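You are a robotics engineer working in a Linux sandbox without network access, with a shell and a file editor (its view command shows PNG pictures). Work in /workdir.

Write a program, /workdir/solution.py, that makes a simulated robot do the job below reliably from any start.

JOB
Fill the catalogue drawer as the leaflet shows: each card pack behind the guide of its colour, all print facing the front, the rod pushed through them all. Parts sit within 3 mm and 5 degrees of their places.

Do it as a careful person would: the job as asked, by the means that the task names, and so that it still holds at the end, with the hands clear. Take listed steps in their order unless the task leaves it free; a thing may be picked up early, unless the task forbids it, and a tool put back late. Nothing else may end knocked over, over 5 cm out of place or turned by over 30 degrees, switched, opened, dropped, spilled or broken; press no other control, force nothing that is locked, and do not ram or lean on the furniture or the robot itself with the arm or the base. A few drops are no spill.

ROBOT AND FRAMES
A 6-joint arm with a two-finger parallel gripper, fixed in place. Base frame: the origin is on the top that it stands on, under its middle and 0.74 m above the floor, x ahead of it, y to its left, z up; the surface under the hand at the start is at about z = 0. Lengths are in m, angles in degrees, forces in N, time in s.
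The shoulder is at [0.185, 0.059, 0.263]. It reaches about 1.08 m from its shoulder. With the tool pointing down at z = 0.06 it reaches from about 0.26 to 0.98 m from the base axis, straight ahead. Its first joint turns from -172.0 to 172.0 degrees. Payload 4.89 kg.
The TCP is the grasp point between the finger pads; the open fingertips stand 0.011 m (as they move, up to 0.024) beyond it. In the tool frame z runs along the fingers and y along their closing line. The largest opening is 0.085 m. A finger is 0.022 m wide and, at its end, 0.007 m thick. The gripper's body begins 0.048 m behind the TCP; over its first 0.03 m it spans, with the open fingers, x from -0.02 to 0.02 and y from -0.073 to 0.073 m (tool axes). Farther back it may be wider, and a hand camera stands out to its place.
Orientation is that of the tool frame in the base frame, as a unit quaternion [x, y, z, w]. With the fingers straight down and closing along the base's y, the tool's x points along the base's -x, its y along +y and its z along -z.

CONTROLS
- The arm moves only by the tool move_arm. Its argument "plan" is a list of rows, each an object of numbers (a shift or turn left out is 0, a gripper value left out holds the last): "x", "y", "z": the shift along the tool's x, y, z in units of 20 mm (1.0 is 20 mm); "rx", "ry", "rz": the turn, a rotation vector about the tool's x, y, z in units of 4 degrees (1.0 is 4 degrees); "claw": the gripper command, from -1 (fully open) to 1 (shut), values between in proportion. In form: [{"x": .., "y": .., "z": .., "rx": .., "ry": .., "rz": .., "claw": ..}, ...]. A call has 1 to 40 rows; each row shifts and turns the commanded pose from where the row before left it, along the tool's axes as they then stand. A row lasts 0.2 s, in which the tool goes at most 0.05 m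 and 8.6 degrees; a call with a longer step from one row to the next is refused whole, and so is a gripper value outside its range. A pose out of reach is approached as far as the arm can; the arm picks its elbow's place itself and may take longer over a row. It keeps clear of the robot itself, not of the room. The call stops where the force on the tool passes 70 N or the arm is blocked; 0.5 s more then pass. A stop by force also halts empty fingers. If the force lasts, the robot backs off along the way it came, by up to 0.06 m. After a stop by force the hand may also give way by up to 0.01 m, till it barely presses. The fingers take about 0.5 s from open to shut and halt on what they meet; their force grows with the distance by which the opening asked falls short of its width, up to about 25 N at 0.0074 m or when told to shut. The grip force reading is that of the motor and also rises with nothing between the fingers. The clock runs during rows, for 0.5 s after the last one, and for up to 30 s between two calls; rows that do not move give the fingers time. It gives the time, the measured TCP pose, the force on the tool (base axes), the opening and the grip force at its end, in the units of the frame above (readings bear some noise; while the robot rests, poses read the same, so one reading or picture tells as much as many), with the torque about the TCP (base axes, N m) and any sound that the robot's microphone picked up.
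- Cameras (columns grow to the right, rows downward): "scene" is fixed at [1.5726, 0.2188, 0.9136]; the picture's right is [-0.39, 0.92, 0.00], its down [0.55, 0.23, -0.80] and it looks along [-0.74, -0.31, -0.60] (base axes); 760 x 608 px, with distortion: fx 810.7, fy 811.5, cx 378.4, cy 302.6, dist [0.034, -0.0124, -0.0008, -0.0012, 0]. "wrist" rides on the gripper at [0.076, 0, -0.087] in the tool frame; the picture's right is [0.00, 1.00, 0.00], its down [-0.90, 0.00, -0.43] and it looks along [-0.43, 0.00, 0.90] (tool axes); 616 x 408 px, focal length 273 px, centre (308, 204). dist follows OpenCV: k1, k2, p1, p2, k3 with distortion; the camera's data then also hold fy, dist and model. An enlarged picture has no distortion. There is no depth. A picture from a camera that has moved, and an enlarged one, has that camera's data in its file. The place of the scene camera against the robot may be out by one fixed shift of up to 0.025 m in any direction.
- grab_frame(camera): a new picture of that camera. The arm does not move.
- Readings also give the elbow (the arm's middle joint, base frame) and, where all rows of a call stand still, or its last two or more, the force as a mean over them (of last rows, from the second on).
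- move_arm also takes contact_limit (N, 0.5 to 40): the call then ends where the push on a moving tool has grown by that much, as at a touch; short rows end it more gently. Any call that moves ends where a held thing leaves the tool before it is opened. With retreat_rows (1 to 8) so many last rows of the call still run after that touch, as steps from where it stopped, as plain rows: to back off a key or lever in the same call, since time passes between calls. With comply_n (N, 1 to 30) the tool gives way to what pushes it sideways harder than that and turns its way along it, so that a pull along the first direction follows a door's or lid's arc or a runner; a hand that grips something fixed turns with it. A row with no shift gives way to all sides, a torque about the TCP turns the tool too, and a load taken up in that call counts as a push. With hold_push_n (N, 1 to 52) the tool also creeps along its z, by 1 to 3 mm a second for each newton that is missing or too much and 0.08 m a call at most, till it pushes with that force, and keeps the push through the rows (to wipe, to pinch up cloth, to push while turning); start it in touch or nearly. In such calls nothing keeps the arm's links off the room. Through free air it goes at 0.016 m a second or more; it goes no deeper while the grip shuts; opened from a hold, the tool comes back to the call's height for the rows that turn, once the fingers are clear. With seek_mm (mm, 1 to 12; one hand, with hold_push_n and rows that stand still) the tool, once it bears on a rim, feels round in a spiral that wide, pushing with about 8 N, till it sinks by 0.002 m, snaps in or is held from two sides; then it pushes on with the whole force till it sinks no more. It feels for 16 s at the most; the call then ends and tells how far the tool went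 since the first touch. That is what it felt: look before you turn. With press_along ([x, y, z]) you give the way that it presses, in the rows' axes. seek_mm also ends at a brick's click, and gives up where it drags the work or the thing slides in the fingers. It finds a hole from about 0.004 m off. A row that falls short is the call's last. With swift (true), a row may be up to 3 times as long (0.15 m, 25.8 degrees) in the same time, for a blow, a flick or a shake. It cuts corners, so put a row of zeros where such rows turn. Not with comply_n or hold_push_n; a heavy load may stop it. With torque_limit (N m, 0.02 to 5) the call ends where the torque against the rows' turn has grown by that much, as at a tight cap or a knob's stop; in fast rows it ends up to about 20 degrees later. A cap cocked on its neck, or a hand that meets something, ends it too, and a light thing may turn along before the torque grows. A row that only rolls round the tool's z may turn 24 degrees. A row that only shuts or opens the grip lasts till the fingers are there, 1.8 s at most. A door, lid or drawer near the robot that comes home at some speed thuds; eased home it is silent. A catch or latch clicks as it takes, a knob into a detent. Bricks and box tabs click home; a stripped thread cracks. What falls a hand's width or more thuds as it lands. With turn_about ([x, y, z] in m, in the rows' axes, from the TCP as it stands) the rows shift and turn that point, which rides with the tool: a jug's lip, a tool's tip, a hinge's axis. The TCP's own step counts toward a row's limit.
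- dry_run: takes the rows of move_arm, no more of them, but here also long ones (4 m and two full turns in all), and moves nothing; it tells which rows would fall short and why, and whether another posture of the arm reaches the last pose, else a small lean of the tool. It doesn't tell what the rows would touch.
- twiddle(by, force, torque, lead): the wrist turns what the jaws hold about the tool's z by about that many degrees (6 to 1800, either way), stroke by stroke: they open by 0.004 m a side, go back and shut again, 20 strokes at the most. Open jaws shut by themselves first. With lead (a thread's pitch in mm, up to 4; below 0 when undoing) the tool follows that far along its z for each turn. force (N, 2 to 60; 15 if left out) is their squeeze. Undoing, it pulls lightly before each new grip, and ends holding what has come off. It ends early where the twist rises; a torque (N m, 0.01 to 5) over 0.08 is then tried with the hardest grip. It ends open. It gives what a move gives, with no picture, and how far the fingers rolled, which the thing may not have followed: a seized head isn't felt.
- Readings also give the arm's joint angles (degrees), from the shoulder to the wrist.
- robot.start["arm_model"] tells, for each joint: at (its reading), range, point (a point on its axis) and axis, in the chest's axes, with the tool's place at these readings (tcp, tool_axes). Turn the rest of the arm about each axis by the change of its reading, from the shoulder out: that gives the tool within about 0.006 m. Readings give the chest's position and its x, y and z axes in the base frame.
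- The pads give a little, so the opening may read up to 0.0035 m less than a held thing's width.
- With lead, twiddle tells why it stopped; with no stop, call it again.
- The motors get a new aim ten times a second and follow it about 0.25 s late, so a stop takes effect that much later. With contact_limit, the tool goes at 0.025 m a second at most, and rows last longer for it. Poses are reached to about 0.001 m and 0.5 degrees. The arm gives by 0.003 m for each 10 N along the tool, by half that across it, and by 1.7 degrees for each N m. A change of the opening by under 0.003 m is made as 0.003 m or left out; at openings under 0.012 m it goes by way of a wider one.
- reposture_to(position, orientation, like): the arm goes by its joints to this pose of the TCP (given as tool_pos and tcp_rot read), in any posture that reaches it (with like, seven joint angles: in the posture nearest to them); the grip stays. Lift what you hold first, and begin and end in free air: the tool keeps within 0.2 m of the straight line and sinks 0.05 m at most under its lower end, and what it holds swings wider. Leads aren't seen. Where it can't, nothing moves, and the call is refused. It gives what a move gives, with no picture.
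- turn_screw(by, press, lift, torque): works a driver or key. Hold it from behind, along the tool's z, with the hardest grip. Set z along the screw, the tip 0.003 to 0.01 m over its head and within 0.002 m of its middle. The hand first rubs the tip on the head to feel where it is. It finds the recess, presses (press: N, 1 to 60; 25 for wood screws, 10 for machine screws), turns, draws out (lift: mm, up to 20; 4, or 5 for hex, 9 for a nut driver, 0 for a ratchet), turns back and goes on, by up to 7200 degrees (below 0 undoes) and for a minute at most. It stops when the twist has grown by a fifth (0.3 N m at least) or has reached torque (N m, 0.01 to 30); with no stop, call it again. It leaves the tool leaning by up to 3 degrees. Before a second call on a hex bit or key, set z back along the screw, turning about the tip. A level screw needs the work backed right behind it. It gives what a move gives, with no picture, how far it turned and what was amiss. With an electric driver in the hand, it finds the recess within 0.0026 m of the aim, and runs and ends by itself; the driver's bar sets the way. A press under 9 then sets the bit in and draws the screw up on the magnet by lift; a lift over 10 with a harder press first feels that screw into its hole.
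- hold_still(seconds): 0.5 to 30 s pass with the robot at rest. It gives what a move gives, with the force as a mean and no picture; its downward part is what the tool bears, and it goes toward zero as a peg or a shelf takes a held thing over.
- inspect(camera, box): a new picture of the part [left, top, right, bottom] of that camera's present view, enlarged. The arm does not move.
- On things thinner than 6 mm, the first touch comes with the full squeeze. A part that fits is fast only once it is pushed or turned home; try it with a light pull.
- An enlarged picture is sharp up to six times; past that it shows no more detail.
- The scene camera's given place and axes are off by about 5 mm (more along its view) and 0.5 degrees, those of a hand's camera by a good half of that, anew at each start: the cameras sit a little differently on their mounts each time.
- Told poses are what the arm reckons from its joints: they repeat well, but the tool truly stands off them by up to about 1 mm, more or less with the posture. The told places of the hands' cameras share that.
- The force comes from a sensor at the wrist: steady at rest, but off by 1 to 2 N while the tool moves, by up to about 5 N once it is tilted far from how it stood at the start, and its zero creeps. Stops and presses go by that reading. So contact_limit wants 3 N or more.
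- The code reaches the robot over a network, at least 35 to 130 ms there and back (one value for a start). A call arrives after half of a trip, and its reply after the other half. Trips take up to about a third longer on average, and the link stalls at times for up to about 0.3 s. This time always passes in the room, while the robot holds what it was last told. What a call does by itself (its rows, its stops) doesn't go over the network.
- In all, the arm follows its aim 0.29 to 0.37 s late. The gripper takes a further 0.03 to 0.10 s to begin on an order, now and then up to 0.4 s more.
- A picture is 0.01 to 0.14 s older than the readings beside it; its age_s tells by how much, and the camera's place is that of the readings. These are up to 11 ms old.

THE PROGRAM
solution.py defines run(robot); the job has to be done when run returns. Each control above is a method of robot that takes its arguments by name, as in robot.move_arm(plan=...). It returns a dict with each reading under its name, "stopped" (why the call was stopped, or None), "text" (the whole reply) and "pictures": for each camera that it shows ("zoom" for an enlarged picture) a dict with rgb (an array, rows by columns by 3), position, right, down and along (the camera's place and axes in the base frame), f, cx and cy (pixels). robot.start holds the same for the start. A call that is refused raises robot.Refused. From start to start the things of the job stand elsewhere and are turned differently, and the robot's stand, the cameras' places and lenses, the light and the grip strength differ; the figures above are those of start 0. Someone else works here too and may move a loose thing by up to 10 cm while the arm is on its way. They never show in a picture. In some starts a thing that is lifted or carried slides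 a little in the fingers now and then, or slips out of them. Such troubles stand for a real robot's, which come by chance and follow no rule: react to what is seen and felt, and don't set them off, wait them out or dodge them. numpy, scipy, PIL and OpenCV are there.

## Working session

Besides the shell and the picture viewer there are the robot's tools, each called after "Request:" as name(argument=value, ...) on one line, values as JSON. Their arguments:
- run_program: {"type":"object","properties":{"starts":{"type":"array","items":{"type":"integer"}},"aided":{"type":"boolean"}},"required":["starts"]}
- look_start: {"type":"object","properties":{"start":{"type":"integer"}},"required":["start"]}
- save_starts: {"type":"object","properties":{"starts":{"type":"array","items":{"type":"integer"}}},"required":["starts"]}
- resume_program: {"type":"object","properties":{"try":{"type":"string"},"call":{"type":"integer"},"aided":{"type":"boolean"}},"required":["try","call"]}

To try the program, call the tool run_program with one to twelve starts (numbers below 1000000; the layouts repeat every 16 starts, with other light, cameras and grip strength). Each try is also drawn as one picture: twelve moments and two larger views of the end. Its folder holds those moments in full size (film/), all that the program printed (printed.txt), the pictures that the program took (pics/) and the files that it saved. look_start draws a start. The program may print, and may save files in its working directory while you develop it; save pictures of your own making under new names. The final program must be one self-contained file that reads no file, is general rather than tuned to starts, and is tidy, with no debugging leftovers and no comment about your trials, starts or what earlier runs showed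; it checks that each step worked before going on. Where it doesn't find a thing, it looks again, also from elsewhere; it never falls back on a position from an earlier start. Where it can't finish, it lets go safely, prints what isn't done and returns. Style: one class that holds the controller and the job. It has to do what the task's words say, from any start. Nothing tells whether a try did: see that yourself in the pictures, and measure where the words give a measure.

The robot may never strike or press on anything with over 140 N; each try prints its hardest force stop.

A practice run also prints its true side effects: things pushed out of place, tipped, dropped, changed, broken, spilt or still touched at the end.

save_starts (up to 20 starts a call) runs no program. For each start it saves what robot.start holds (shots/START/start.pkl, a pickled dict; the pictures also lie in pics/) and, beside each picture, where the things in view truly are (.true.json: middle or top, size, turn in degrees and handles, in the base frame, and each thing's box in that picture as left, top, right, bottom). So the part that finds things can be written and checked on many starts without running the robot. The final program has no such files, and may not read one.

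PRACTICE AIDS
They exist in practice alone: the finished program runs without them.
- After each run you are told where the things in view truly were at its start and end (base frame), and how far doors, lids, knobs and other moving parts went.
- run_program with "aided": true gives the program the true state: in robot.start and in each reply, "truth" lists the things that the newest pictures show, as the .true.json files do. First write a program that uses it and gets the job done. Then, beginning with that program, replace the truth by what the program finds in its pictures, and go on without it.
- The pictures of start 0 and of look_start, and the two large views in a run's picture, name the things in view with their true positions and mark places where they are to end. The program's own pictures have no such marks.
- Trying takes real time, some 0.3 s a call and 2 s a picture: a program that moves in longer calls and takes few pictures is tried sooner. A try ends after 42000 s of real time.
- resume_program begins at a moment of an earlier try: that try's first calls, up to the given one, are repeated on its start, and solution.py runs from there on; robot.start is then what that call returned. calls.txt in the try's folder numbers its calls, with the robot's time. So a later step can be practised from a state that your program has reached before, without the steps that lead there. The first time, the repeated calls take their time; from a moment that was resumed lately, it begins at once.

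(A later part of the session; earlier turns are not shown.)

```bash
cd /workdir && wc -l src/*.py && cat src/a.py
```

```text
   746 src/a.py
   242 src/b.py
   179 src/c.py
   104 src/d.py
   220 src/e.py
  1491 src/main.py
  2982 total
"""Fill the catalogue drawer as its leaflet shows and push the rod through.

Things are found by their colour and outline, then measured by fitting the edges of a model to
enlarged pictures. Poses are 4x4 matrices in the base frame; lengths are in m, angles in degrees.
A thing's frame has x along its length and z up. Print faces -y; the drawer's front and the
rod's knob are at +x.
"""
import itertools
from types import SimpleNamespace

import cv2
import numpy as np
from numpy.linalg import inv, norm
from scipy.ndimage import distance_transform_edt
from scipy.optimize import linear_sum_assignment
from scipy.spatial.transform import Rotation

# ---------------------------------------------------------------------------------- geometry


def frames(steps):
    """Poses from rows of (x, y, z, rx, ry, rz): a shift and a rotation vector."""
    steps = np.asarray(steps, float)
    poses = np.tile(np.eye(4), (len(steps), 1, 1))
    poses[:, :3, :3] = Rotation.from_rotvec(np.radians(steps[:, 3:])).as_matrix()
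    poses[:, :3, 3] = steps[:, :3]
    return poses


def frame(x=0, y=0, z=0, rx=0, ry=0, rz=0):
    return frames([(x, y, z, rx, ry, rz)])[0]


def between(first, second):
    """The (x, y, z, rx, ry, rz) that leads from one pose to another, in the first one's axes."""
    step = inv(first) @ second
    return np.r_[step[:3, 3], np.degrees(Rotation.from_matrix(step[:3, :3]).as_rotvec())]


def apply(pose, points):
    return np.asarray(points, float) @ pose[:3, :3].T + pose[:3, 3]


def apply_all(poses, points):
    return np.asarray(points, float) @ poses[:, :3, :3].transpose(0, 2, 1) + poses[:, None, :3, 3]


def raised(pose, height):
    return frame(z=height) @ pose


def heading(pose):
    return np.degrees(np.arctan2(pose[1, 0], pose[0, 0]))


def level(pose):
    """The pose of a thing that stands on the table, without the errors in height and tilt."""
    return frame(*pose[:2, 3], rz=heading(pose))


def unit(vectors):
    return vectors / np.maximum(norm(vectors, axis=-1, keepdims=True), 1e-12)


def boxes_mm(*extents):
    """Boxes as (lower corner, upper corner), from (x0, x1, y0, y1, z0, z1) in mm."""
    return np.sort(np.array(extents, float).reshape(-1, 3, 2)).transpose(0, 2, 1) / 1000


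def corners(box):
    return np.array(list(itertools.product(*box.T)))


def box_distance(points, boxes):
    """Signed distance from each point to the nearest box."""
    out = np.maximum(boxes[:, 0] - points[..., None, :], points[..., None, :] - boxes[:, 1])
    return (norm(np.maximum(out, 0), axis=-1) + np.minimum(out.max(-1), 0)).min(-1)


def behind(points, eye, boxes):
    """Which points the boxes hide from the eye."""
    ray = (eye - points)[:, None]
    ray = np.where(abs(ray) < 1e-9, 1e-9, ray)
    first = (boxes[:, 0] + 2e-5 - points[:, None]) / ray
    second = (boxes[:, 1] - 2e-5 - points[:, None]) / ray
    enter, leave = np.minimum(first, second).max(2), np.maximum(first, second).min(2)
    return ((leave > enter) & (leave > 1e-4) & (enter < 1)).any(1)


# ------------------------------------------------------------------------------------ shapes


def solid(boxes, spacing):
    """A union of boxes, with short pieces of its creases as (x, y, z, radius) at both ends."""
    starts, axes = [], []
    for (low, high), axis, i, j in itertools.product(boxes, range(3), (0, 1), (0, 1)):
        count = max(1, round((high - low)[axis] / spacing))
        for share in (np.arange(count) + 0.5) / count:
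            starts.append(low + (high - low) * np.roll([share, i, j], axis))
            axes.append(axis)
    starts, axes, eye = np.array(starts), np.array(axes), np.eye(3)
    filled = sum(box_distance(starts + 5e-5 * (i * eye[axes - 1] + j * eye[axes - 2]), boxes) < 0
                 for i in (-1, 1) for j in (-1, 1))
    crease = filled % 2 == 1
    starts = np.c_[starts, np.zeros(len(starts))][crease]
    return SimpleNamespace(boxes=boxes, starts=starts, ends=starts + 1e-3 * np.eye(4)[axes[crease]],
                           bounds=np.array([boxes[:, 0].min(0), boxes[:, 1].max(0)]))


def turned(boxes, sections, rims):
    """A round shape, from sections (x0, radius0, x1, radius1, pieces) and rims (x, radius) in mm."""
    starts, ends = [], []
    for (x, radius), angle in itertools.product(rims, range(0, 360, 20)):
        starts.append(frame(rx=angle) @ [x, radius, 0, 0] / 1000)
        ends.append(frame(rx=angle) @ [x, radius, 1, 0] / 1000)
    for (x0, r0, x1, r1, count), side in itertools.product(sections, (-1, 1)):
        first, last = np.array([[x0, 0, 0, side * r0], [x1, 0, 0, side * r1]]) / 1000
        for share in (np.arange(count) + 0.5) / count:
            starts.append(first + share * (last - first))
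            ends.append(starts[-1] + 1e-3 * unit(last - first))
    return SimpleNamespace(boxes=boxes, starts=np.array(starts), ends=np.array(ends),
                           bounds=np.array([boxes[:, 0].min(0), boxes[:, 1].max(0)]))


def patch(length, width, place, gap=0.009):
    """Points on a flat rectangle and on a ring round it, to be matched with a colour."""
    along = np.linspace(-1, 1, 7) * max(0.45 * length, length / 2 - gap)
    across = np.linspace(-1, 1, 3 + int(width / 0.1)) * max(0.35 * width, width / 2 - gap)
    ring = [(x, side * (width / 2 + gap), 0) for x in along for side in (-1, 1)]
    ring += [(side * (length / 2 + gap), y, 0) for y in across for side in (-1, 1)]
    return SimpleNamespace(inside=apply(place, [(x, y, 0) for x in along for y in across]),
                           ring=apply(place, ring), middle=place[:3, 3],
                           cell=np.clip(width / 5, 0.004, 0.025))


# The leaflet's steps fill the drawer from its back to its front in this order.
ORDER = ("orange", "white", "blue", "yellow", "pink", "green")
TAB = dict(orange=0.0425, white=0.0, blue=-0.0425, yellow=0.0425, pink=0.0, green=-0.0425)
PITCH = 0.033
GROOVES = -0.0765 + PITCH * np.arange(6)
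FLOOR, RIM, FRONT_TOP, FRONT_FACE, HOLE_HEIGHT = 0.0065, 0.0523, 0.088, 0.1102, 0.0187
HOLE_PLAY = 0.0015
PACK_HEIGHT, BOARD_HEIGHT, TAB_HEIGHT = 0.075, 0.076, 0.096
ROD_TIP, ROD_COLLAR, ROD_KNOB, KNOB_WIDTH = -0.126, 0.1002, 0.124, 0.016
ROD_READY, ROD_HOME = -0.015, ROD_COLLAR - ROD_TIP
ROD_IN_CRADLE = frame(x=-0.02, z=0.0225)
SLOTS = [frame(x, y, 0.005) for x in (-0.08, 0.08) for y in (-0.03, 0, 0.03)]
PIVOT = frame(x=-0.05)
PAGE = frame(z=0.135, rx=60)

SEATS = {"rod": frame(x=FRONT_FACE - ROD_COLLAR, z=HOLE_HEIGHT - HOLE_PLAY)}
SEATS.update({f"{c} pack": frame(x - PITCH / 2, 0, FLOOR, rz=90) for c, x in zip(ORDER, GROOVES)})
SEATS.update({f"{c} guide": frame(x, 0, FLOOR, rz=90) for c, x in zip(ORDER, GROOVES)})


def drawer_boxes():
    breaks = np.r_[-108, (1000 * GROOVES[:, None] + [-2.1, 2.1]).ravel(), 94.4].reshape(-1, 2)
    ribs = [(x0, x1, 64 * side, 68 * side, 6, 52.3) for x0, x1 in breaks for side in (-1, 1)]
    return boxes_mm((-118, -108, -73, 73, 0, 52.3), (94.4, 110.2, -77, 77, 0, 88),
                    (-108, 94.4, -68, 68, 0, 6), (-108, 94.4, 68, 73, 0, 52.3),
                    (-108, 94.4, -73, -68, 0, 52.3), (110.2, 118, -20, 20, 40, 48), *ribs)


SHAPES = {
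    "drawer": solid(drawer_boxes(), 0.005),
    "stand": solid(boxes_mm((-156, 156, -45, 45, 0, 22)), 0.005),
    "cradle": solid(boxes_mm((-85, 85, -18, 18, 0, 8),
                             *[(64 * i, 76 * i, 3 * j, 12 * j, 8, 26)
                               for i in (-1, 1) for j in (-1, 1)]), 0.004),
    "rod": turned(boxes_mm((-118, 101, -1.7, 1.7, -1.7, 1.7), (100, 110, -3.5, 3.5, -3.5, 3.5),
                           (109, 126, -5.5, 5.5, -5.5, 5.5)),
                  [(-126, 0.4, -118.5, 2.5, 6), (-118, 2.5, 99, 2.5, 55), (101, 5, 107, 5, 3),
                   (111, 8, 123, 8, 5)], [(100, 5), (109.7, 8), (125.7, 7)]),
}
SHAPES.update({f"{c} pack": solid(boxes_mm((-62.5, 62.5, -12, 12, 0, 75)), 0.003) for c in ORDER})
SHAPES.update({f"{c} guide": solid(boxes_mm((-67, 67, -1.5, 1.5, 0, 76),
                                            (1e3 * x - 21, 1e3 * x + 21, -1.5, 1.5, 76, 96)), 0.003)
               for c, x in TAB.items()})
LEAFLET_BOXES = boxes_mm((-210, 210, -152, 152, -100, 0))
# The table's frame lies under the leaflet, which stands with its back to the wall.
WALL_BOXES = boxes_mm((-1500, 1500, 100, 900, -100, 1500))
TABLE_EDGE, OVERHANG = -0.71, 0.025
SHAPES["table"] = solid(boxes_mm((-900, 900, 1000 * TABLE_EDGE, 900, -30, 0)), 0.01)
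PACKS, GUIDES = [f"{c} pack" for c in ORDER], [f"{c} guide" for c in ORDER]
PARTS = [name for step in zip(PACKS, GUIDES) for name in step]
THICKNESS = {"rod": 0.005, **dict.fromkeys(PACKS, 0.024), **dict.fromkeys(GUIDES, 0.003)}
CARRY_HEIGHT = 0.12
ABOUT = frame(rz=180)

# How far a pose may be off, as (x, y, z, rx, ry, rz) in the thing's own axes.
ON_TABLE = np.array([0.005, 0.005, 0.0003, 0.1, 0.1, 3])
IN_SLOT = np.array([0.002, 0.0015, 0.0005, 1, 0.3, 0.7])
IN_FINGERS = np.array([0.003, 0.0005, 0.003, 0.5, 3, 0.5])
IN_SEAT = np.array([0.001, 0.0015, 0.002, 1, 1, 1])
IN_HOLE = np.array([0.004, 0.001, 0.0005, 0, 0.3, 0.7])
FALLEN = np.array([0.005, 0.005, 0.007, 6, 3, 3])
ALONG_WALL = np.array([0, 0.008, 0, 0, 0, 1.5])
GOOD_MATCH = 0.6
FAINT = 0.13

PATCHES = {
    "drawer": patch(0.228, 0.148, frame(x=-0.004, z=RIM), 0.014),
    "stand": patch(0.312, 0.09, frame(z=0.022), 0.012),
    "cradle": patch(0.17, 0.036, frame(z=0.008)),
    "leaflet": patch(0.42, 0.3, PAGE, 0.012),
    "pack": patch(0.125, 0.024, frame(z=PACK_HEIGHT)),
}


def half_turns(name, pose):
    """The four poses in which a part's body fills the same room."""
    middle = frame(*SHAPES[name].boxes[0].mean(0))
    return pose @ middle @ frames(np.c_[np.zeros((4, 3)), 180 * np.eye(4, 3, -1)]) @ inv(middle)


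def hems(name):
    """Points a little inside and a little outside the outlines of both faces of a part."""
    shape = SHAPES[name]
    low, high = shape.bounds + [[-0.013], [0.013]]
    points = np.random.default_rng(0).uniform(low, high, (330, 3))
    points[:, 1] = 0.8 * shape.bounds[1, 1] * np.sign(points[:, 1])
    distance = box_distance(points, shape.boxes * [1, 100, 1])
    return points[(-0.016 < distance) & (distance < -0.003)], points[abs(distance - 0.0085) < 0.004]


# Colours, with the table taken as grey of brightness 1: hue, hue tolerance, least and most
# saturation, and the brightnesses that are too dark and bright enough.
COLOURS = {
    "orange pack": (27, 12, 0.35, 1.1, 1.3, 1.6), "orange guide": (17, 8, 0.62, 1.1, 0.35, 0.45),
    "white pack": (0, 360, -1, 0.14, 1.15, 1.9), "white guide": (0, 360, -1, 0.16, 1.1, 1.4),
    "blue pack": (216, 20, 0.19, 1.1, 0.8, 1), "blue guide": (220, 20, 0.45, 1.1, 0.35, 0.45),
    "yellow pack": (53, 11, 0.3, 1.1, 1, 1.2), "yellow guide": (47, 9, 0.6, 1.1, 0.45, 0.55),
    "pink pack": (335, 29, 0.1, 1.1, 1.2, 1.6), "pink guide": (340, 18, 0.42, 1.1, 0.45, 0.55),
    "green pack": (128, 35, 0.15, 1.1, 0.8, 1), "green guide": (138, 30, 0.33, 1.1, 0.25, 0.35),
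    "drawer": (0, 360, 0.2, 1.1, 0.18, 0.22), "stand": (0, 360, 0.25, 1.1, 0.18, 0.22),
    "cradle": (36, 16, 0.25, 1.1, 0.45, 0.55), "leaflet": (0, 360, -1, 0.11, 1.25, 2),
}

# ------------------------------------------------------------------------------------- robot

FINGERTIP, FINGER_ROOM = 0.0238, 0.009
SURVEY_HEIGHT = 0.33
DOWN = frame(rx=180)
SHOULDER = np.array([0.06, 0, 0.263])
UPPER_ARM, FOREARM, WRIST_SIDE, WRIST_AHEAD, WRIST_TO_TCP = 0.425, 0.392, 0.1333, 0.0997, 0.242
ROBOT_BOXES = boxes_mm((-150, 155, -215, 150, 55, 100), (-130, 140, -110, 110, 0, 200),
                       (-120, -60, -198, -138, 100, 900))
# Spheres (x, y, z, radius) round the gripper's body, its camera and the last link.
HAND_SPHERES = np.array([(0, 0, -80, 35), (0, 42, -62, 22), (0, -42, -62, 22), (-35, 0, -72, 26),
                         (78, 0, -98, 24), (0, 0, -125, 45), (0, 0, -180, 45),
                         (0, 0, -242, 52)]) / 1000
# Spheres along a finger, as (distance from its tip, radius).
FINGER_SPHERES = np.array([(3.6, 3.6), (14.8, 7), (31.8, 7), (51.8, 13), (70, 16)]) / 1000


def fingertip(opening):
    """How far the fingertips stand beyond the TCP; they swing on links."""
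    return np.sqrt(0.05715 ** 2 - (opening / 2 - 0.0062) ** 2) - 0.0331


def hand_boxes(opening):
    """What the gripper hides from a camera, in the tool frame."""
    half, tip = 500 * opening, 1000 * fingertip(opening)
    fingers = [box for side in (-1, 1) for box in (
        (-12.5, 12.5, side * (half + 0.1), side * (half + 16), tip - 50, tip + 1),
        (-21, 21, side * min(half - 2, 22), side * (half + 50), -75, tip - 40))]
    return boxes_mm((-40, 30, -42, 42, -300, -68), (-55, -20, -25, 25, -110, -48), *fingers)


def pinch(x, z, tilt=0, turn=0):
    """The tool's pose, in a thing's frame, with the fingertips on both its faces at (x, z)."""
    return frame(x, 0, z, ry=tilt) @ frame(rz=turn) @ DOWN @ frame(z=-FINGERTIP)


def spare_grasps(name):
    """Ways to hold a fallen pack or guide, by its faces or by its long edges, each with a cost."""
    shape, options = SHAPES[name], []
    (_, face, height), half = shape.boxes[0, 1], np.ptp(shape.bounds, axis=0) / 2
    for x, turn in itertools.product(np.linspace(-0.056, 0.056, 17), (0, 180)):
        for side, tilt in itertools.product(range(4), (-30, -15, 0, 15, 30)):
            edge = frame(z=half[2], ry=90 * side) @ frame(z=half[0 if side % 2 else 2])
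            if box_distance(apply(edge, [(x - 0.01, 0, -0.005), (x + 0.01, 0, -0.005)]),
                            shape.boxes).max() < 0:
                options.append((0.5 + 4 * abs(x), edge @ pinch(x, -0.013, tilt, turn)))
        if box_distance(np.array([x, 0, height + 0.016]), shape.boxes) > 0.014:
            depths = (0.018, 0.01) if name in PACKS else (0.007, 0.0036, 0.0028, 0.002)
            for side, (rank, depth), tilt in itertools.product((-90, 90), enumerate(depths), (0, -20, 20)):
                grasp = frame(z=height / 2, rx=side) @ pinch(x, face - depth, tilt, turn)
                options.append((4 * abs(x) + 0.1 * rank + abs(tilt) / 50,
                                grasp @ frame(z=FINGERTIP - fingertip(height))))
    return options


def drawn_back(pose, distance):
    """The tool's pose that far off a grip: as steeply up as the fingers' pads can slide."""
    way = pose[2, :3] * [1, 0, 1] - [0, 0, 0.1]
    return pose @ frame(*distance * unit(way))


def width_at(name, grasp):
    """How wide a thing is where the fingers hold it."""
    if abs(grasp[2, 1]) > 0.7:
        return SHAPES[name].boxes[0, 1, 2]
    on_knob = name == "rod" and apply(grasp, (0, 0, FINGERTIP))[0] > ROD_COLLAR
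    return KNOB_WIDTH if on_knob else THICKNESS[name]


def posture(poses):
    """Four of the joints' angles, and spheres round the forearm and wrist, for tool poses."""
    along, across = poses[:, :3, 2], poses[:, :3, 0]
    wrist = poses[:, :3, 3] - WRIST_TO_TCP * along - SHOULDER
< truncated lines 320-493 >
...in range(0, len(path), 39):
            poses = np.array([self.aim, *path[begin:begin + 39]])
            rows = [between(a, b) / [0.02, 0.02, 0.02, 4, 4, 4] for a, b in zip(poses, poses[1:])]
            plan = [dict(zip(("x", "y", "z", "rx", "ry", "rz"), map(float, row))) for row in rows]
            reply = self.robot.move_arm(plan=plan + [{"x": 0.0}], **options)
            self.read(reply)
            self.aim = poses[-1]
            miss = between(self.aim, self.tool)
            if reply["stopped"] or norm(miss[:3]) > 0.008 or norm(miss[3:]) > 3:
                line = np.concatenate([sweep(a, b, 0.0005) for a, b in zip(poses, poses[1:])])
                off = norm((line - self.tool)[:, :3, 3], axis=1) + norm(line - self.tool, axis=(1, 2)) / 20
                self.aim = line[off.argmin()] if off.min() < 0.0025 else self.tool
                return False
            # The commanded pose isn't told: let its estimate drift toward the readings.
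            if norm(self.force) < 5:
                self.aim = self.aim @ frame(*0.1 * miss)
        return True

    def move(self, goal, pace=0.045, **options):
        return self.follow(sweep(self.aim, goal, pace), **options)

    def feel(self, legs, limit=4):
        """Go through (pose, pace) legs, ending at a touch; tell whether nothing was touched."""
        starts = [self.aim] + [pose for pose, _ in legs]
        path = np.concatenate([sweep(a, b, pace) for a, (b, pace) in zip(starts, legs)])
        return self.follow(path, contact_limit=limit)

    def grip(self, opening):
        self.read(self.robot.move_arm(plan=[{"claw": float(np.clip(1 - opening / 0.0425, -1, 1))}]))

    def obstacles(self, ignore=()):
        found = [(np.eye(4), ROBOT_BOXES)]
        if self.leaflet is not None:
            found += [(self.leaflet @ PAGE, LEAFLET_BOXES), (self.table, WALL_BOXES)]
            found += [(self.table, SHAPES["table"].boxes)] * ("table" not in ignore)
        return found + [(pose, SHAPES[name].boxes[:6]) for name, pose in self.poses.items()
                        if name != self.held and name not in ignore]

    def room(self, points, ignore=()):
        """Distance from each point to the nearest known thing."""
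        return np.min([box_distance(apply(inv(pose), points), boxes)
                       for pose, boxes in self.obstacles(ignore)], axis=0)

    def clearance(self, poses, ignore=(), opening=None, bare=False):
        """For each tool pose, the room left round the wrist, the hand and what it holds."""
        opening = self.opening if opening is None else opening
        fingers = [(x, side * (opening / 2 + r), fingertip(opening) - back, r)
                   for side in (-1, 1) for x in (-0.007, 0.007) for back, r in FINGER_SPHERES]
        spheres = np.r_[HAND_SPHERES, fingers]
        if self.held and not bare:
            outline = SHAPES[self.held].starts
            outline = outline[::len(outline) // 45]
            spheres = np.r_[spheres, np.c_[apply(self.in_hand, outline[:, :3]), abs(outline[:, 3])]]
        centres = np.concatenate([apply_all(poses, spheres[:, :3]), posture(poses).spheres], axis=1)
        return (self.room(centres, ignore) - np.r_[spheres[:, 3], [0.05] * 5]).min(1)

    def route(self, goal):
        """A short path to the goal that keeps clear of what is known."""
        def through(detours):
            stops = [self.aim] + [frame(*shift) @ line[int(share * (len(line) - 1))]
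                                  for share, shift in zip((0.15, 0.5, 0.85), detours)] + [goal]
            return list(zip(stops, stops[1:]))

        def rate(legs):
            poses = np.concatenate([sweep(a, b, 0.015) for a, b in legs])
            gaps, excess = self.clearance(poses), overreach(poses[len(poses) // 10:])
            length = norm(np.diff(poses[:, :3, 3], axis=0), axis=1).sum()
            cost = length + excess + 0.3 * (np.maximum(1 - gaps / 0.02, 0) ** 3).sum()
            return (cost + 1, -1) if excess else (cost, gaps.min())

        line = sweep(self.aim, goal, 0.01)
        best, detours = [(self.aim, goal)], np.zeros((3, 3))
        cost, gap = rate(best)
        wanted = min(0.018, self.clearance(np.array([self.aim, goal])).min() - 0.002)
        for trial in range(400):
            if gap >= wanted and trial % 80 == 0:
                break
            shake = self.random.normal(size=(3, 3)) + self.random.normal(size=3)
            other = detours + shake * self.random.choice([0.008, 0.02, 0.05])
            other[:, 2] = abs(other[:, 2])
            rating = rate(through(other))
            if rating[0] < cost:
                (cost, gap), best, detours = rating, through(other), other
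        if gap < min(wanted, 0.001):
            raise RuntimeError("there is no clear way for the arm")
        return np.concatenate([sweep(a, b, 0.035 if self.held else 0.045) for a, b in best])

    def travel(self, goal):
        if not self.follow(self.route(goal)):
            raise RuntimeError("the arm was stopped on its way")

    def rise(self, height, pace=0.02):
        """Go straight up till the TCP is at that height, drawing in where the reach ends."""
        goal = raised(self.aim, max(height - self.aim[2, 3], 0))
        return self.move(self.within_reach(goal), pace)

    @staticmethod
    def within_reach(pose):
        """The pose, shifted over the table as far as the first joint and the elbow need."""
        x, y, _ = 0.004 * unit((pose[:3, 3] - SHOULDER) * [1, 1, 0])
        for _ in range(100):
            joints = posture(pose[None])
            if not 18 < joints.elbow[0] < 157:
                pose = frame(*np.sign(joints.elbow - 90) * [x, y]) @ pose
            elif joints.first[0] < -105.5:
                pose = frame(-y, x) @ pose
            else:
                break
        return pose

    # --------------------------------------------------------------------------- perception

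    def as_view(self, camera, picture):
        told = np.eye(4)
        axes = np.array([picture["right"], picture["down"], picture["along"]]).T
        told[:3, :3] = Rotation.from_matrix(axes).as_matrix()
        told[:3, 3] = picture["position"]
        rgb = cv2.GaussianBlur(np.asarray(picture["rgb"], np.float32), (0, 0), 0.7)
        return SimpleNamespace(camera=camera, told=told, focal=picture["f"], rgb=rgb,
                               centre=np.array([picture["cx"], picture["cy"]]) - 0.5,
                               size=np.array(rgb.shape[1::-1]), image=16 * np.sqrt(rgb + 10),
                               tool=self.tool, hand=hand_boxes(self.opening))

    def eye(self, view):
        return view.told @ self.mounts[view.camera]

    def wide_view(self):
        return self.as_view("wrist", self.robot.grab_frame(camera="wrist")["pictures"]["wrist"])

    def close_view(self, camera, points, margin=0.015):
        """An enlarged picture that takes in the points."""
        lens = self.lenses[camera]
        told = lens.told if camera == "scene" else self.tool @ self.camera_in_tool
        local = apply(inv(told @ self.mounts[camera]), points)
        pixels = np.clip(project(lens, local), 0, lens.size)
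        extent = np.ptp(pixels, axis=0) + 2 * margin * lens.focal / abs(local[:, 2].mean())
        half = lens.size / 2 * np.clip((extent / lens.size).max(), 1 / 6, 0.98)
        middle = np.clip((pixels.min(0) + pixels.max(0)) / 2, half, lens.size - half)
        box = [int(round(v)) for v in (*middle - half, *middle + half)]
        return self.as_view(camera, self.robot.inspect(camera=camera, box=box)["pictures"]["zoom"])

    def outline(self, name):
        return apply(self.poses[name], corners(SHAPES[name].bounds))

    def hidden(self, view, points, poses):
        """Which points the robot or the known things cover, with some things at other poses."""
        eye, middle = self.eye(view)[:3, 3], points.sum(0) / max(len(points), 1)
        covers = [(view.tool, view.hand), (np.eye(4), ROBOT_BOXES)]
        covers += [(pose, SHAPES[name].boxes) for name, pose in {**self.poses, **poses}.items()
                   if norm(pose[:2, 3] - middle[:2]) < 0.35]
        return np.any([behind(apply(inv(at), points), apply(inv(at), eye), boxes)
                       for at, boxes in covers], axis=0)

    def visible_edges(self, view, name, pose):
        """Both ends of the pieces of a thing's edges that the view shows, in the thing's frame."""
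        shape, to_camera = SHAPES[name], inv(self.eye(view)) @ pose
        aside = unit(np.cross([1, 0, 0], inv(to_camera)[:3, 3]))
        starts, ends = (p[:, :3] + p[:, 3:] * aside for p in (shape.starts, shape.ends))
        local = apply(to_camera, starts)
        slant = norm(np.cross(unit(local), unit(apply(to_camera, ends) - local)), axis=1)
        shown = in_picture(view, project(view, local), 4) & (slant > 0.35)
        if name in GUIDES:
            # On a thin board, inner edges are easily taken for its outline: leave them out.
            shown &= box_distance(apply(inv(to_camera), 1.002 * local), shape.boxes) > 0
        shown[shown] = ~self.hidden(view, apply(pose, starts[shown]), {name: pose})
        return starts[shown], ends[shown]

    def scan(self, views, edges, pose, span):
        return [scan_edges(view, inv(self.eye(view)) @ pose, starts, ends, span)
                for view, (starts, ends) in zip(views, edges) if len(starts)]

    def hunt(self, scans, free, total):
        """Of many random changes, in units of free, the one that brings most edges near edges."""
        changes = self.random.normal(size=(3000, 12)) * np.linspace(0, 2, 3000)[:, None] ** 0.5
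        gaps = [distance_transform_edt(scan.clarity < 0.6, sampling=(1e4, 0.5)) for scan in scans]
        typical = np.mean([norm(scan.slopes * free, axis=1).mean() / scan.scale for scan in scans])
        for tolerance in np.geomspace(0.0008 + 0.25 * typical, 0.0005, 7):
            score = -0.003 * ((total + changes) ** 2).sum(1)
            for scan, gap, share in zip(scans, gaps, importance(scans, free)):
                merit = np.exp(-0.5 * (gap / scan.scale / tolerance) ** 2)
                merit -= 0.5 * merit.mean(1, keepdims=True)
                step = np.rint(2 * (changes @ (scan.slopes * free).T - scan.steps[0])).astype(int)
                score += merit[scan.pieces, np.clip(step, 0, len(scan.steps) - 1)] @ share
            best = changes[np.argsort(-score)[:50]]
            leaps = np.where(self.random.random((1500, 12)) < 0.1, 2, 0.7 * tolerance / typical)
            changes = np.repeat(best, 30, axis=0) + self.random.normal(size=(1500, 12)) * leaps
        return best[0]

    def measure(self, views, name, guess, spread, play=np.zeros(6), hunts=3):
        """Fit a thing's edges to the views; give its pose and the share of its edges that show.

        spread tells how far each of the pose's six numbers may be off. With play, which tells
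        the same of the camera on its mount, that is fitted too.
        """
        free, total = np.r_[spread, play], np.zeros(12)
        free[3] *= name != "rod"
        camera, pose, match = views[0].camera, guess, 0.0
        for span in [None] * hunts + [0.0015] + [0.001] * 4:
            if span != 0.001:
                edges = [self.visible_edges(view, name, pose) for view in views]
            scans = self.scan(views, edges, pose, span or 0.01 + 3.5 * free[[0, 1, 2, 6]].max())
            if not scans:
                return guess, 0.0
            if span is None:
                step = self.hunt(scans, free, total)
            else:
                step, match = settle(scans, free, total)
            total += step
            pose = pose @ frame(*(free * step)[:6])
            self.mounts[camera] = self.mounts[camera] @ frame(*(free * step)[6:])
        return pose, match

    def table_covered(self, view):
        """For each pixel, whether known things stand in front of the table (0 to 1)."""
        pixels = (np.moveaxis(np.mgrid[:60, :80][::-1], 0, -1) + 0.5) / [80, 60] * view.size
        eye = self.eye(view)
        rays = np.insert((pixels.reshape(-1, 2) - view.centre) / view.focal, 2, 1, 1) @ eye[:3, :3].T
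        points = eye[:3, 3] - rays * eye[2, 3] / np.minimum(rays[:, 2:], -0.2)
        return cv2.resize(self.hidden(view, points, {}).reshape(60, 80).astype(float), view.size)

    def colour_maps(self, views, name, shaded=False):
        """White in the shade is as grey as the table: it counts only where that can't show."""
        return [colour_map(view, self.grey[view.camera], name,
                           0.8 * self.table_covered(view) if shaded else 0) for view in views]

    def colours_at(self, views, maps, points):
        """The colour maps' values at the points: one layer for each view, NaN where unseen."""
        layers = []
        for view, values in zip(views, maps):
            pixels = project(view, apply(inv(self.eye(view)), points))
            column, row = np.moveaxis(np.clip(pixels + 0.5, 0, view.size - 1).astype(int), -1, 0)
            layers.append(np.where(in_picture(view, pixels, 0), values[row, column], np.nan))
        return np.array(layers)

    def coloured(self, views, maps, points):
        layers = self.colours_at(views, maps, points)
        return np.nansum(layers, axis=0) / (np.isfinite(layers).sum(0) + 0.05)

    def search(self, views, name, face, middle, extent, keep_out=()):
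        """Where on the table a face of the thing's colour is, with other colours round it."""
        def rate(places):
            poses = frames(places) @ frame(*-face.middle[:2])
            ring = np.fmin.reduce(self.colours_at(views, maps, apply_all(poses, face.ring)))
            inside = self.coloured(views, maps, apply_all(poses, face.inside))
            outward = (poses[:, :2, 1] * unit(places[:, :2] - self.middle)).sum(1)
            turned_away = (name == "leaflet") & (outward < 0.7)
            return inside.mean(1) - np.nan_to_num(ring, nan=0.5).mean(1) - turned_away

        maps = self.colour_maps(views, name)
        axes = [np.arange(c - e, c + e, face.cell) for c, e in zip(middle, extent)]
        cells = np.array(list(itertools.product(*axes, face.middle[2:])))
        merit = self.coloured(views, maps, cells)
        for pose, boxes in keep_out:
            merit[box_distance(apply(inv(pose), cells), boxes) < 0.005] = 0
        cells = cells[np.argsort(-merit)[:np.clip((merit > 0.45).sum(), 1, 1500)]]
        places = np.array([(x, y, 0, 0, 0, yaw) for x, y, _ in cells for yaw in range(0, 360, 10)])
        scores = np.concatenate([rate(part) for part in np.array_split(places, 12)])
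        for size in (1, 0.6, 0.3):
            places = np.repeat(places[np.argsort(-scores)[:20]], 40, axis=0)
            places += self.random.normal(size=places.shape) * size * [face.cell, face.cell, 0, 0, 0, 5]
            scores = rate(places)
        return frame(*places[scores.argmax()]) @ frame(*-face.middle[:2]), scores.max()
```

```bash
cd /workdir && cat src/b.py
```

```text
    def search_fallen(self, views, name, middle, extent, cell):
        """The pose, at any tilt, in which a part best fills the room that shows its colour."""
        def rate(poses):
            within, around = (
                tuple(np.clip((apply_all(poses, points - centre) - low) / cell + 0.5, 0,
                              counts - 1).astype(int).T) for points in probes)
            return filled[within].mean(0) - least[around].mean(0)

        low = np.r_[np.subtract(middle, extent), -cell]
        counts = (np.r_[2 * np.array(extent), 0.15] / cell).astype(int)
        cells = low + cell * np.moveaxis(np.indices(counts), 0, -1)
        layers = self.colours_at(views, self.colour_maps(views, name, "white" in name), cells)
        least = np.nan_to_num(np.fmin.reduce(layers), nan=0.5)
        likely = np.nansum(layers, axis=0) > 1.3
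        likely[likely] = self.room(cells[likely], [name]) > -0.001
        if not likely.any():
            return None, 0.0
        for view, layer in zip(views, layers):
            layer[likely] = np.where(self.hidden(view, cells[likely], {}), np.nan, layer[likely])
        filled = likely * np.nansum(layers, axis=0) / (np.isfinite(layers).sum(0) + 0.3)
        filled[:, :, -1] = 0
        probes, centre = hems(name), SHAPES[name].boxes[0].mean(0)
        seeds = self.random.choice(cells.reshape(-1, 3), 12000, p=unit(filled.ravel() + 1e-6) ** 2)
        poses = frames(np.c_[seeds, Rotation.random(12000, self.random).as_rotvec(degrees=True)])
        poses = poses[np.argsort(-rate(poses))[:150]]
        for size in np.geomspace(1, 0.1, 20):
            steps = self.random.normal(size=(150, 20, 6)) * size * np.repeat([0.01, 14], 3)
            steps[:, 0] = 0
            tried = poses[:, None] @ frames(steps.reshape(-1, 6)).reshape(150, 20, 4, 4)
            scores = rate(tried.reshape(-1, 4, 4)).reshape(150, 20)
            poses = tried[np.arange(150), scores.argmax(1)]
        return poses[scores.max(1).argmax()] @ frame(*-centre), scores.max()

    def ink(self, view, name, pose):
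        """How dark the print is on the side of a pack or guide that faces -y; NaN if unseen."""
        if name in PACKS:
            across, heights = np.arange(-0.04, 0.04, 5e-4), np.arange(0.03, 0.068, 5e-4)
        else:
            across = TAB[name.split()[0]] + np.arange(-0.016, 0.016, 3e-4)
            heights = np.arange(0.081, 0.092, 3e-4)
        depth = SHAPES[name].bounds[0, 1]
        points = apply(pose, [(x, depth, z) for z in heights for x in across])
        pixels = project(view, apply(inv(self.eye(view)), points))
        shown = in_picture(view, pixels, 1) & ~self.hidden(view, points, {name: pose})
        if shown.mean() < 0.7 or unit(points[0] - self.eye(view)[:3, 3]) @ pose[:3, 1] < 0.22:
            return np.nan
        face = sample(view.rgb.max(2), pixels.reshape(len(heights), -1, 2))
        paper = cv2.morphologyEx(face, cv2.MORPH_CLOSE, np.ones((1, 13)))
        return np.percentile((1 - face / paper).ravel()[shown], 95)

    # ------------------------------------------------------------------------------- finding

    def look_at(self, points, offset, turns=range(0, 360, 15)):
        """Picture the points with the wrist camera, from about that offset to their middle."""
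        eye, lens = points.mean(0) + offset, self.lenses["wrist"]
        probes = np.r_[points, (points + points.mean(0)) / 2]
        options = []
        for turn, lift in itertools.product(turns, (0, 0.06, 0.15)):
            pose = self.within_reach(frame(*eye, rz=turn) @ frame(z=lift) @ DOWN
                                     @ frame(*-self.camera_in_tool[:3, 3]))
            if reachable(pose) and self.clearance(pose[None])[0] > 0.02:
                camera = pose @ self.camera_in_tool
                shown = in_picture(lens, project(lens, apply(inv(camera), probes)), 10)
                shown &= ~behind(apply(inv(pose), probes), self.camera_in_tool[:3, 3],
                                 hand_boxes(self.opening))
                options.append((4 * norm(camera[:3, 3] - eye) - shown.mean()
                                + 0.004 * len(sweep(self.aim, pose)), pose))
        if not options:
            raise RuntimeError("there is no place to look from")
        self.travel(min(options, key=lambda option: option[0])[1])
        return self.close_view("wrist", points, 0.025)

    def survey(self):
        """Wide views of the whole work area, taken from slightly other places each time."""
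        self.rise(SURVEY_HEIGHT, 0.045)
        if not self.held:
            self.grip(0.085)
        views = []
        for x, y, turn in ((-0.27, -0.1, 200), (0.22, -0.1, 260), (0.22, 0.14, 100), (-0.2, 0.1, 110)):
            place = self.middle + [x, y] + self.random.uniform(-0.02, 0.02, 2)
            self.travel(self.within_reach(frame(*place, SURVEY_HEIGHT, rz=turn) @ DOWN))
            views.append(self.wide_view())
        return views + [self.close_view("scene", np.array([[*self.middle, 0.05]]), 1)]

    def learn_grey(self, views):
        """Take the table's colour as the camera's grey."""
        table = np.c_[self.middle + self.random.uniform(-1, 1, (3000, 2)) * [0.4, 0.2], np.zeros(3000)]
        colours = []
        for view in views:
            pixels = project(view, apply(inv(self.eye(view)), table))
            colours.extend(sample(view.rgb, pixels[in_picture(view, pixels, 0)][None])[0])
        colours = np.array(colours)
        lit = colours[colours.sum(1) > 0.6 * np.median(colours.sum(1))]
        self.grey[views[0].camera] = np.median(lit, axis=0)

    def spot(self, views, names):
        """Place things roughly by their colours in wide views; forget those that don't show."""
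        for name in names:
            others = [(self.poses[key], SHAPES[key].bounds[None] * [1, 1, 4])
                      for key in self.poses if key != name]
            if self.leaflet is not None and name != "leaflet":
                others += [(self.leaflet @ PAGE, LEAFLET_BOXES), (self.table, WALL_BOXES)]
            pose, score = self.search(views, name, PATCHES[name.split()[-1]], self.middle,
                                      (0.6, 0.45), others)
            if name == "leaflet":
                if score < 0.3:
                    raise RuntimeError("the leaflet isn't to be seen")
                self.leaflet = pose
                self.table = frame(*pose[:2, 3], rz=90 * round(heading(pose) / 90))
            elif score > 0.4:
                self.poses[name] = pose
            else:
                self.poses.pop(name, None)

    def calibrate(self, views, guesses, spread, play):
        """Find how a camera sits on its mount, by the drawer's edges."""
        camera, results = views[0].camera, []
        for guess in 2 * guesses:
            self.mounts[camera] = np.eye(4)
            fit = self.measure(views, "drawer", guess, spread, [play] * 3 + [0.4] * 3)
            results.append((*fit, self.mounts[camera]))
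        self.poses["drawer"], match, self.mounts[camera] = max(results, key=lambda fit: fit[1])
        if match < GOOD_MATCH:
            raise RuntimeError(f"the {camera} camera doesn't show the drawer clearly")

    def get_bearings(self):
        """Find the things on the table and calibrate both cameras."""
        overview = self.survey()
        self.learn_grey(overview[:-1])
        self.learn_grey(overview[-1:])
        self.spot(overview[:-1], ["drawer"])
        if "drawer" not in self.poses:
            raise RuntimeError("the drawer isn't to be seen")
        guess = self.poses["drawer"]
        views = [self.look_at(self.outline("drawer"), (x, y, 0.26), range(turn - 20, turn + 21, 10))
                 for x, y, turn in ((0.09, 0.09, 90), (-0.11, 0.09, 175), (-0.11, -0.08, 185),
                                    (0.06, -0.09, 255))]
        self.calibrate(views, [guess, guess @ frame(x=-0.008, rz=180)], ON_TABLE, 0.003)
        view = self.close_view("scene", self.outline("drawer"), 0.05)
        self.calibrate([view], [self.poses["drawer"]], np.zeros(6), 0.016)
        self.drawer_home = self.poses["drawer"]
        self.spot(overview, ["leaflet", "stand", "cradle", *PACKS])

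    def look_from_sides(self, pose, bounds, height, slant=0.45):
        """Views of a box from above both of its long sides, the nearer one first."""
        aside = slant * height * pose[:3, 1] * np.sign(pose[:3, 1] @ (self.aim - pose)[:3, 3])
        return [self.look_at(apply(pose, corners(bounds)), offset + [0, 0, height])
                for offset in (aside, -aside)]

    def facing(self, views, name, pose):
        """The pose or its half turn, whichever has the print toward -y."""
        front, back = (np.fmax.reduce([self.ink(view, name, side) for view in views])
                       for side in (pose, pose @ ABOUT))
        if np.isnan(front) and np.isnan(back):
            raise RuntimeError(f"neither face of the {name} is to be seen")
        return pose if np.nan_to_num(front, nan=FAINT) > np.nan_to_num(back, nan=FAINT) else pose @ ABOUT

    def refit(self, views, name, spread, *guesses):
        """Measure a thing from each guess, and keep the best pose if it is a good fit."""
        nearby, match = self.measure(views, name, guesses[0], spread, hunts=0)
        fits = [(nearby, 1.04 * match)] + [self.measure(views, name, guess, spread) for guess in guesses]
        if max(match for _, match in fits) < 0.75:
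            fits += [self.measure(views, name, guess, 2 * spread) for guess in guesses]
        pose, match = max(fits, key=lambda fit: fit[1])
        good = match > GOOD_MATCH - 0.1 * (name == "rod")
        if good:
            self.poses[name] = pose
            if name == "drawer":
                self.poses.update({part: pose @ SEATS[part] for part in self.seated})
        return good

    def find(self, name):
        """The pose of the drawer, stand or cradle; if it is lost, the table is searched again."""
        if name not in self.poses:
            riders = {"drawer": self.seated, "stand": set(GUIDES) - set(self.seated)}.get(name, ())
            self.poses = {key: pose for key, pose in self.poses.items() if key not in riders}
            self.spot(self.survey(), [name])
        if name not in self.poses:
            raise RuntimeError(f"the {name} isn't to be seen")
        return self.poses[name]

    def locate_drawer(self):
        guess = level(self.find("drawer"))
        if guess[:3, 0] @ self.drawer_home[:3, 0] < 0:
            guess = self.poses["drawer"] = guess @ frame(x=-0.008) @ ABOUT
        self.poses.update({part: guess @ SEATS[part] for part in self.seated})
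        views = self.look_from_sides(guess, SHAPES["drawer"].bounds, 0.26)
        guesses = [guess @ frame(x=x) for x in (0, -0.017, -0.034, 0.017)]
        if not self.refit(views, "drawer", 1.5 * ON_TABLE, *guesses):
            self.lose("drawer")
        return views

    def locate_pack(self, name):
        views = self.look_from_sides(self.poses[name], SHAPES[name].bounds, 0.23)
        if not self.refit(views, name, ON_TABLE, level(self.poses[name])):
            self.lose(name)
        self.poses[name] = self.facing(views, name, self.poses[name])

    def sort_guides(self, views):
        """Tell by colour which slot of the stand each waiting guide is in; give those found."""
        names = [name for name in GUIDES if name not in self.seated]
        slots = level(self.poses["stand"]) @ np.array(SLOTS)
        band = [(x, 0, z) for x in np.linspace(-0.06, 0.06, 13) for z in (0.06, 0.066, 0.072)]
        scores = np.array([self.coloured(views, self.colour_maps(views, name),
                                         apply_all(slots, band)).mean(1) for name in names])
        for row, slot in zip(*linear_sum_assignment(-scores)):
            self.poses[names[row]] = slots[slot]
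            if scores[row, slot] < 0.1:
                del self.poses[names[row]]
        return [name for name in names if name in self.poses]

    def locate_guides(self):
        filled = SHAPES["stand"].bounds + [[0, 0, 0], [0, 0, 0.08]]
        views = self.look_from_sides(self.find("stand"), filled, 0.28)
        self.sort_guides(views)
        if not self.refit(views, "stand", 1.5 * ON_TABLE, level(self.poses["stand"])):
            self.lose("stand")
        for name in self.sort_guides(views):
            if not self.refit(views, name, IN_SLOT, self.poses[name], self.poses[name] @ ABOUT):
                del self.poses[name]

    def locate_guide(self, name):
        """A guide with its tab in the middle shows only by its label which way it faces."""
        pose = self.poses[name]
        if TAB[name.split()[0]] == 0:
            tab = SHAPES[name].boxes[1]
            views = self.look_from_sides(pose, tab, 0.17, 0.7)
            views.append(self.close_view("scene", apply(pose, corners(tab))))
            if not self.refit(views, name, IN_SLOT, pose):
                self.lose(name)
            self.poses[name] = self.facing(views, name, self.poses[name])

    def locate_rod(self):
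        self.poses.pop("rod", None)
        cradle = level(self.find("cradle"))
        views = self.look_from_sides(cradle, boxes_mm((-150, 150, -20, 20, 0, 30))[0], 0.22)
        if not self.refit(views, "cradle", ON_TABLE, cradle):
            self.lose("cradle")
        guesses = [level(self.poses["cradle"]) @ turn @ ROD_IN_CRADLE for turn in (np.eye(4), ABOUT)]
        if not self.refit(views, "rod", IN_SLOT, *guesses):
            self.lose("rod")
```

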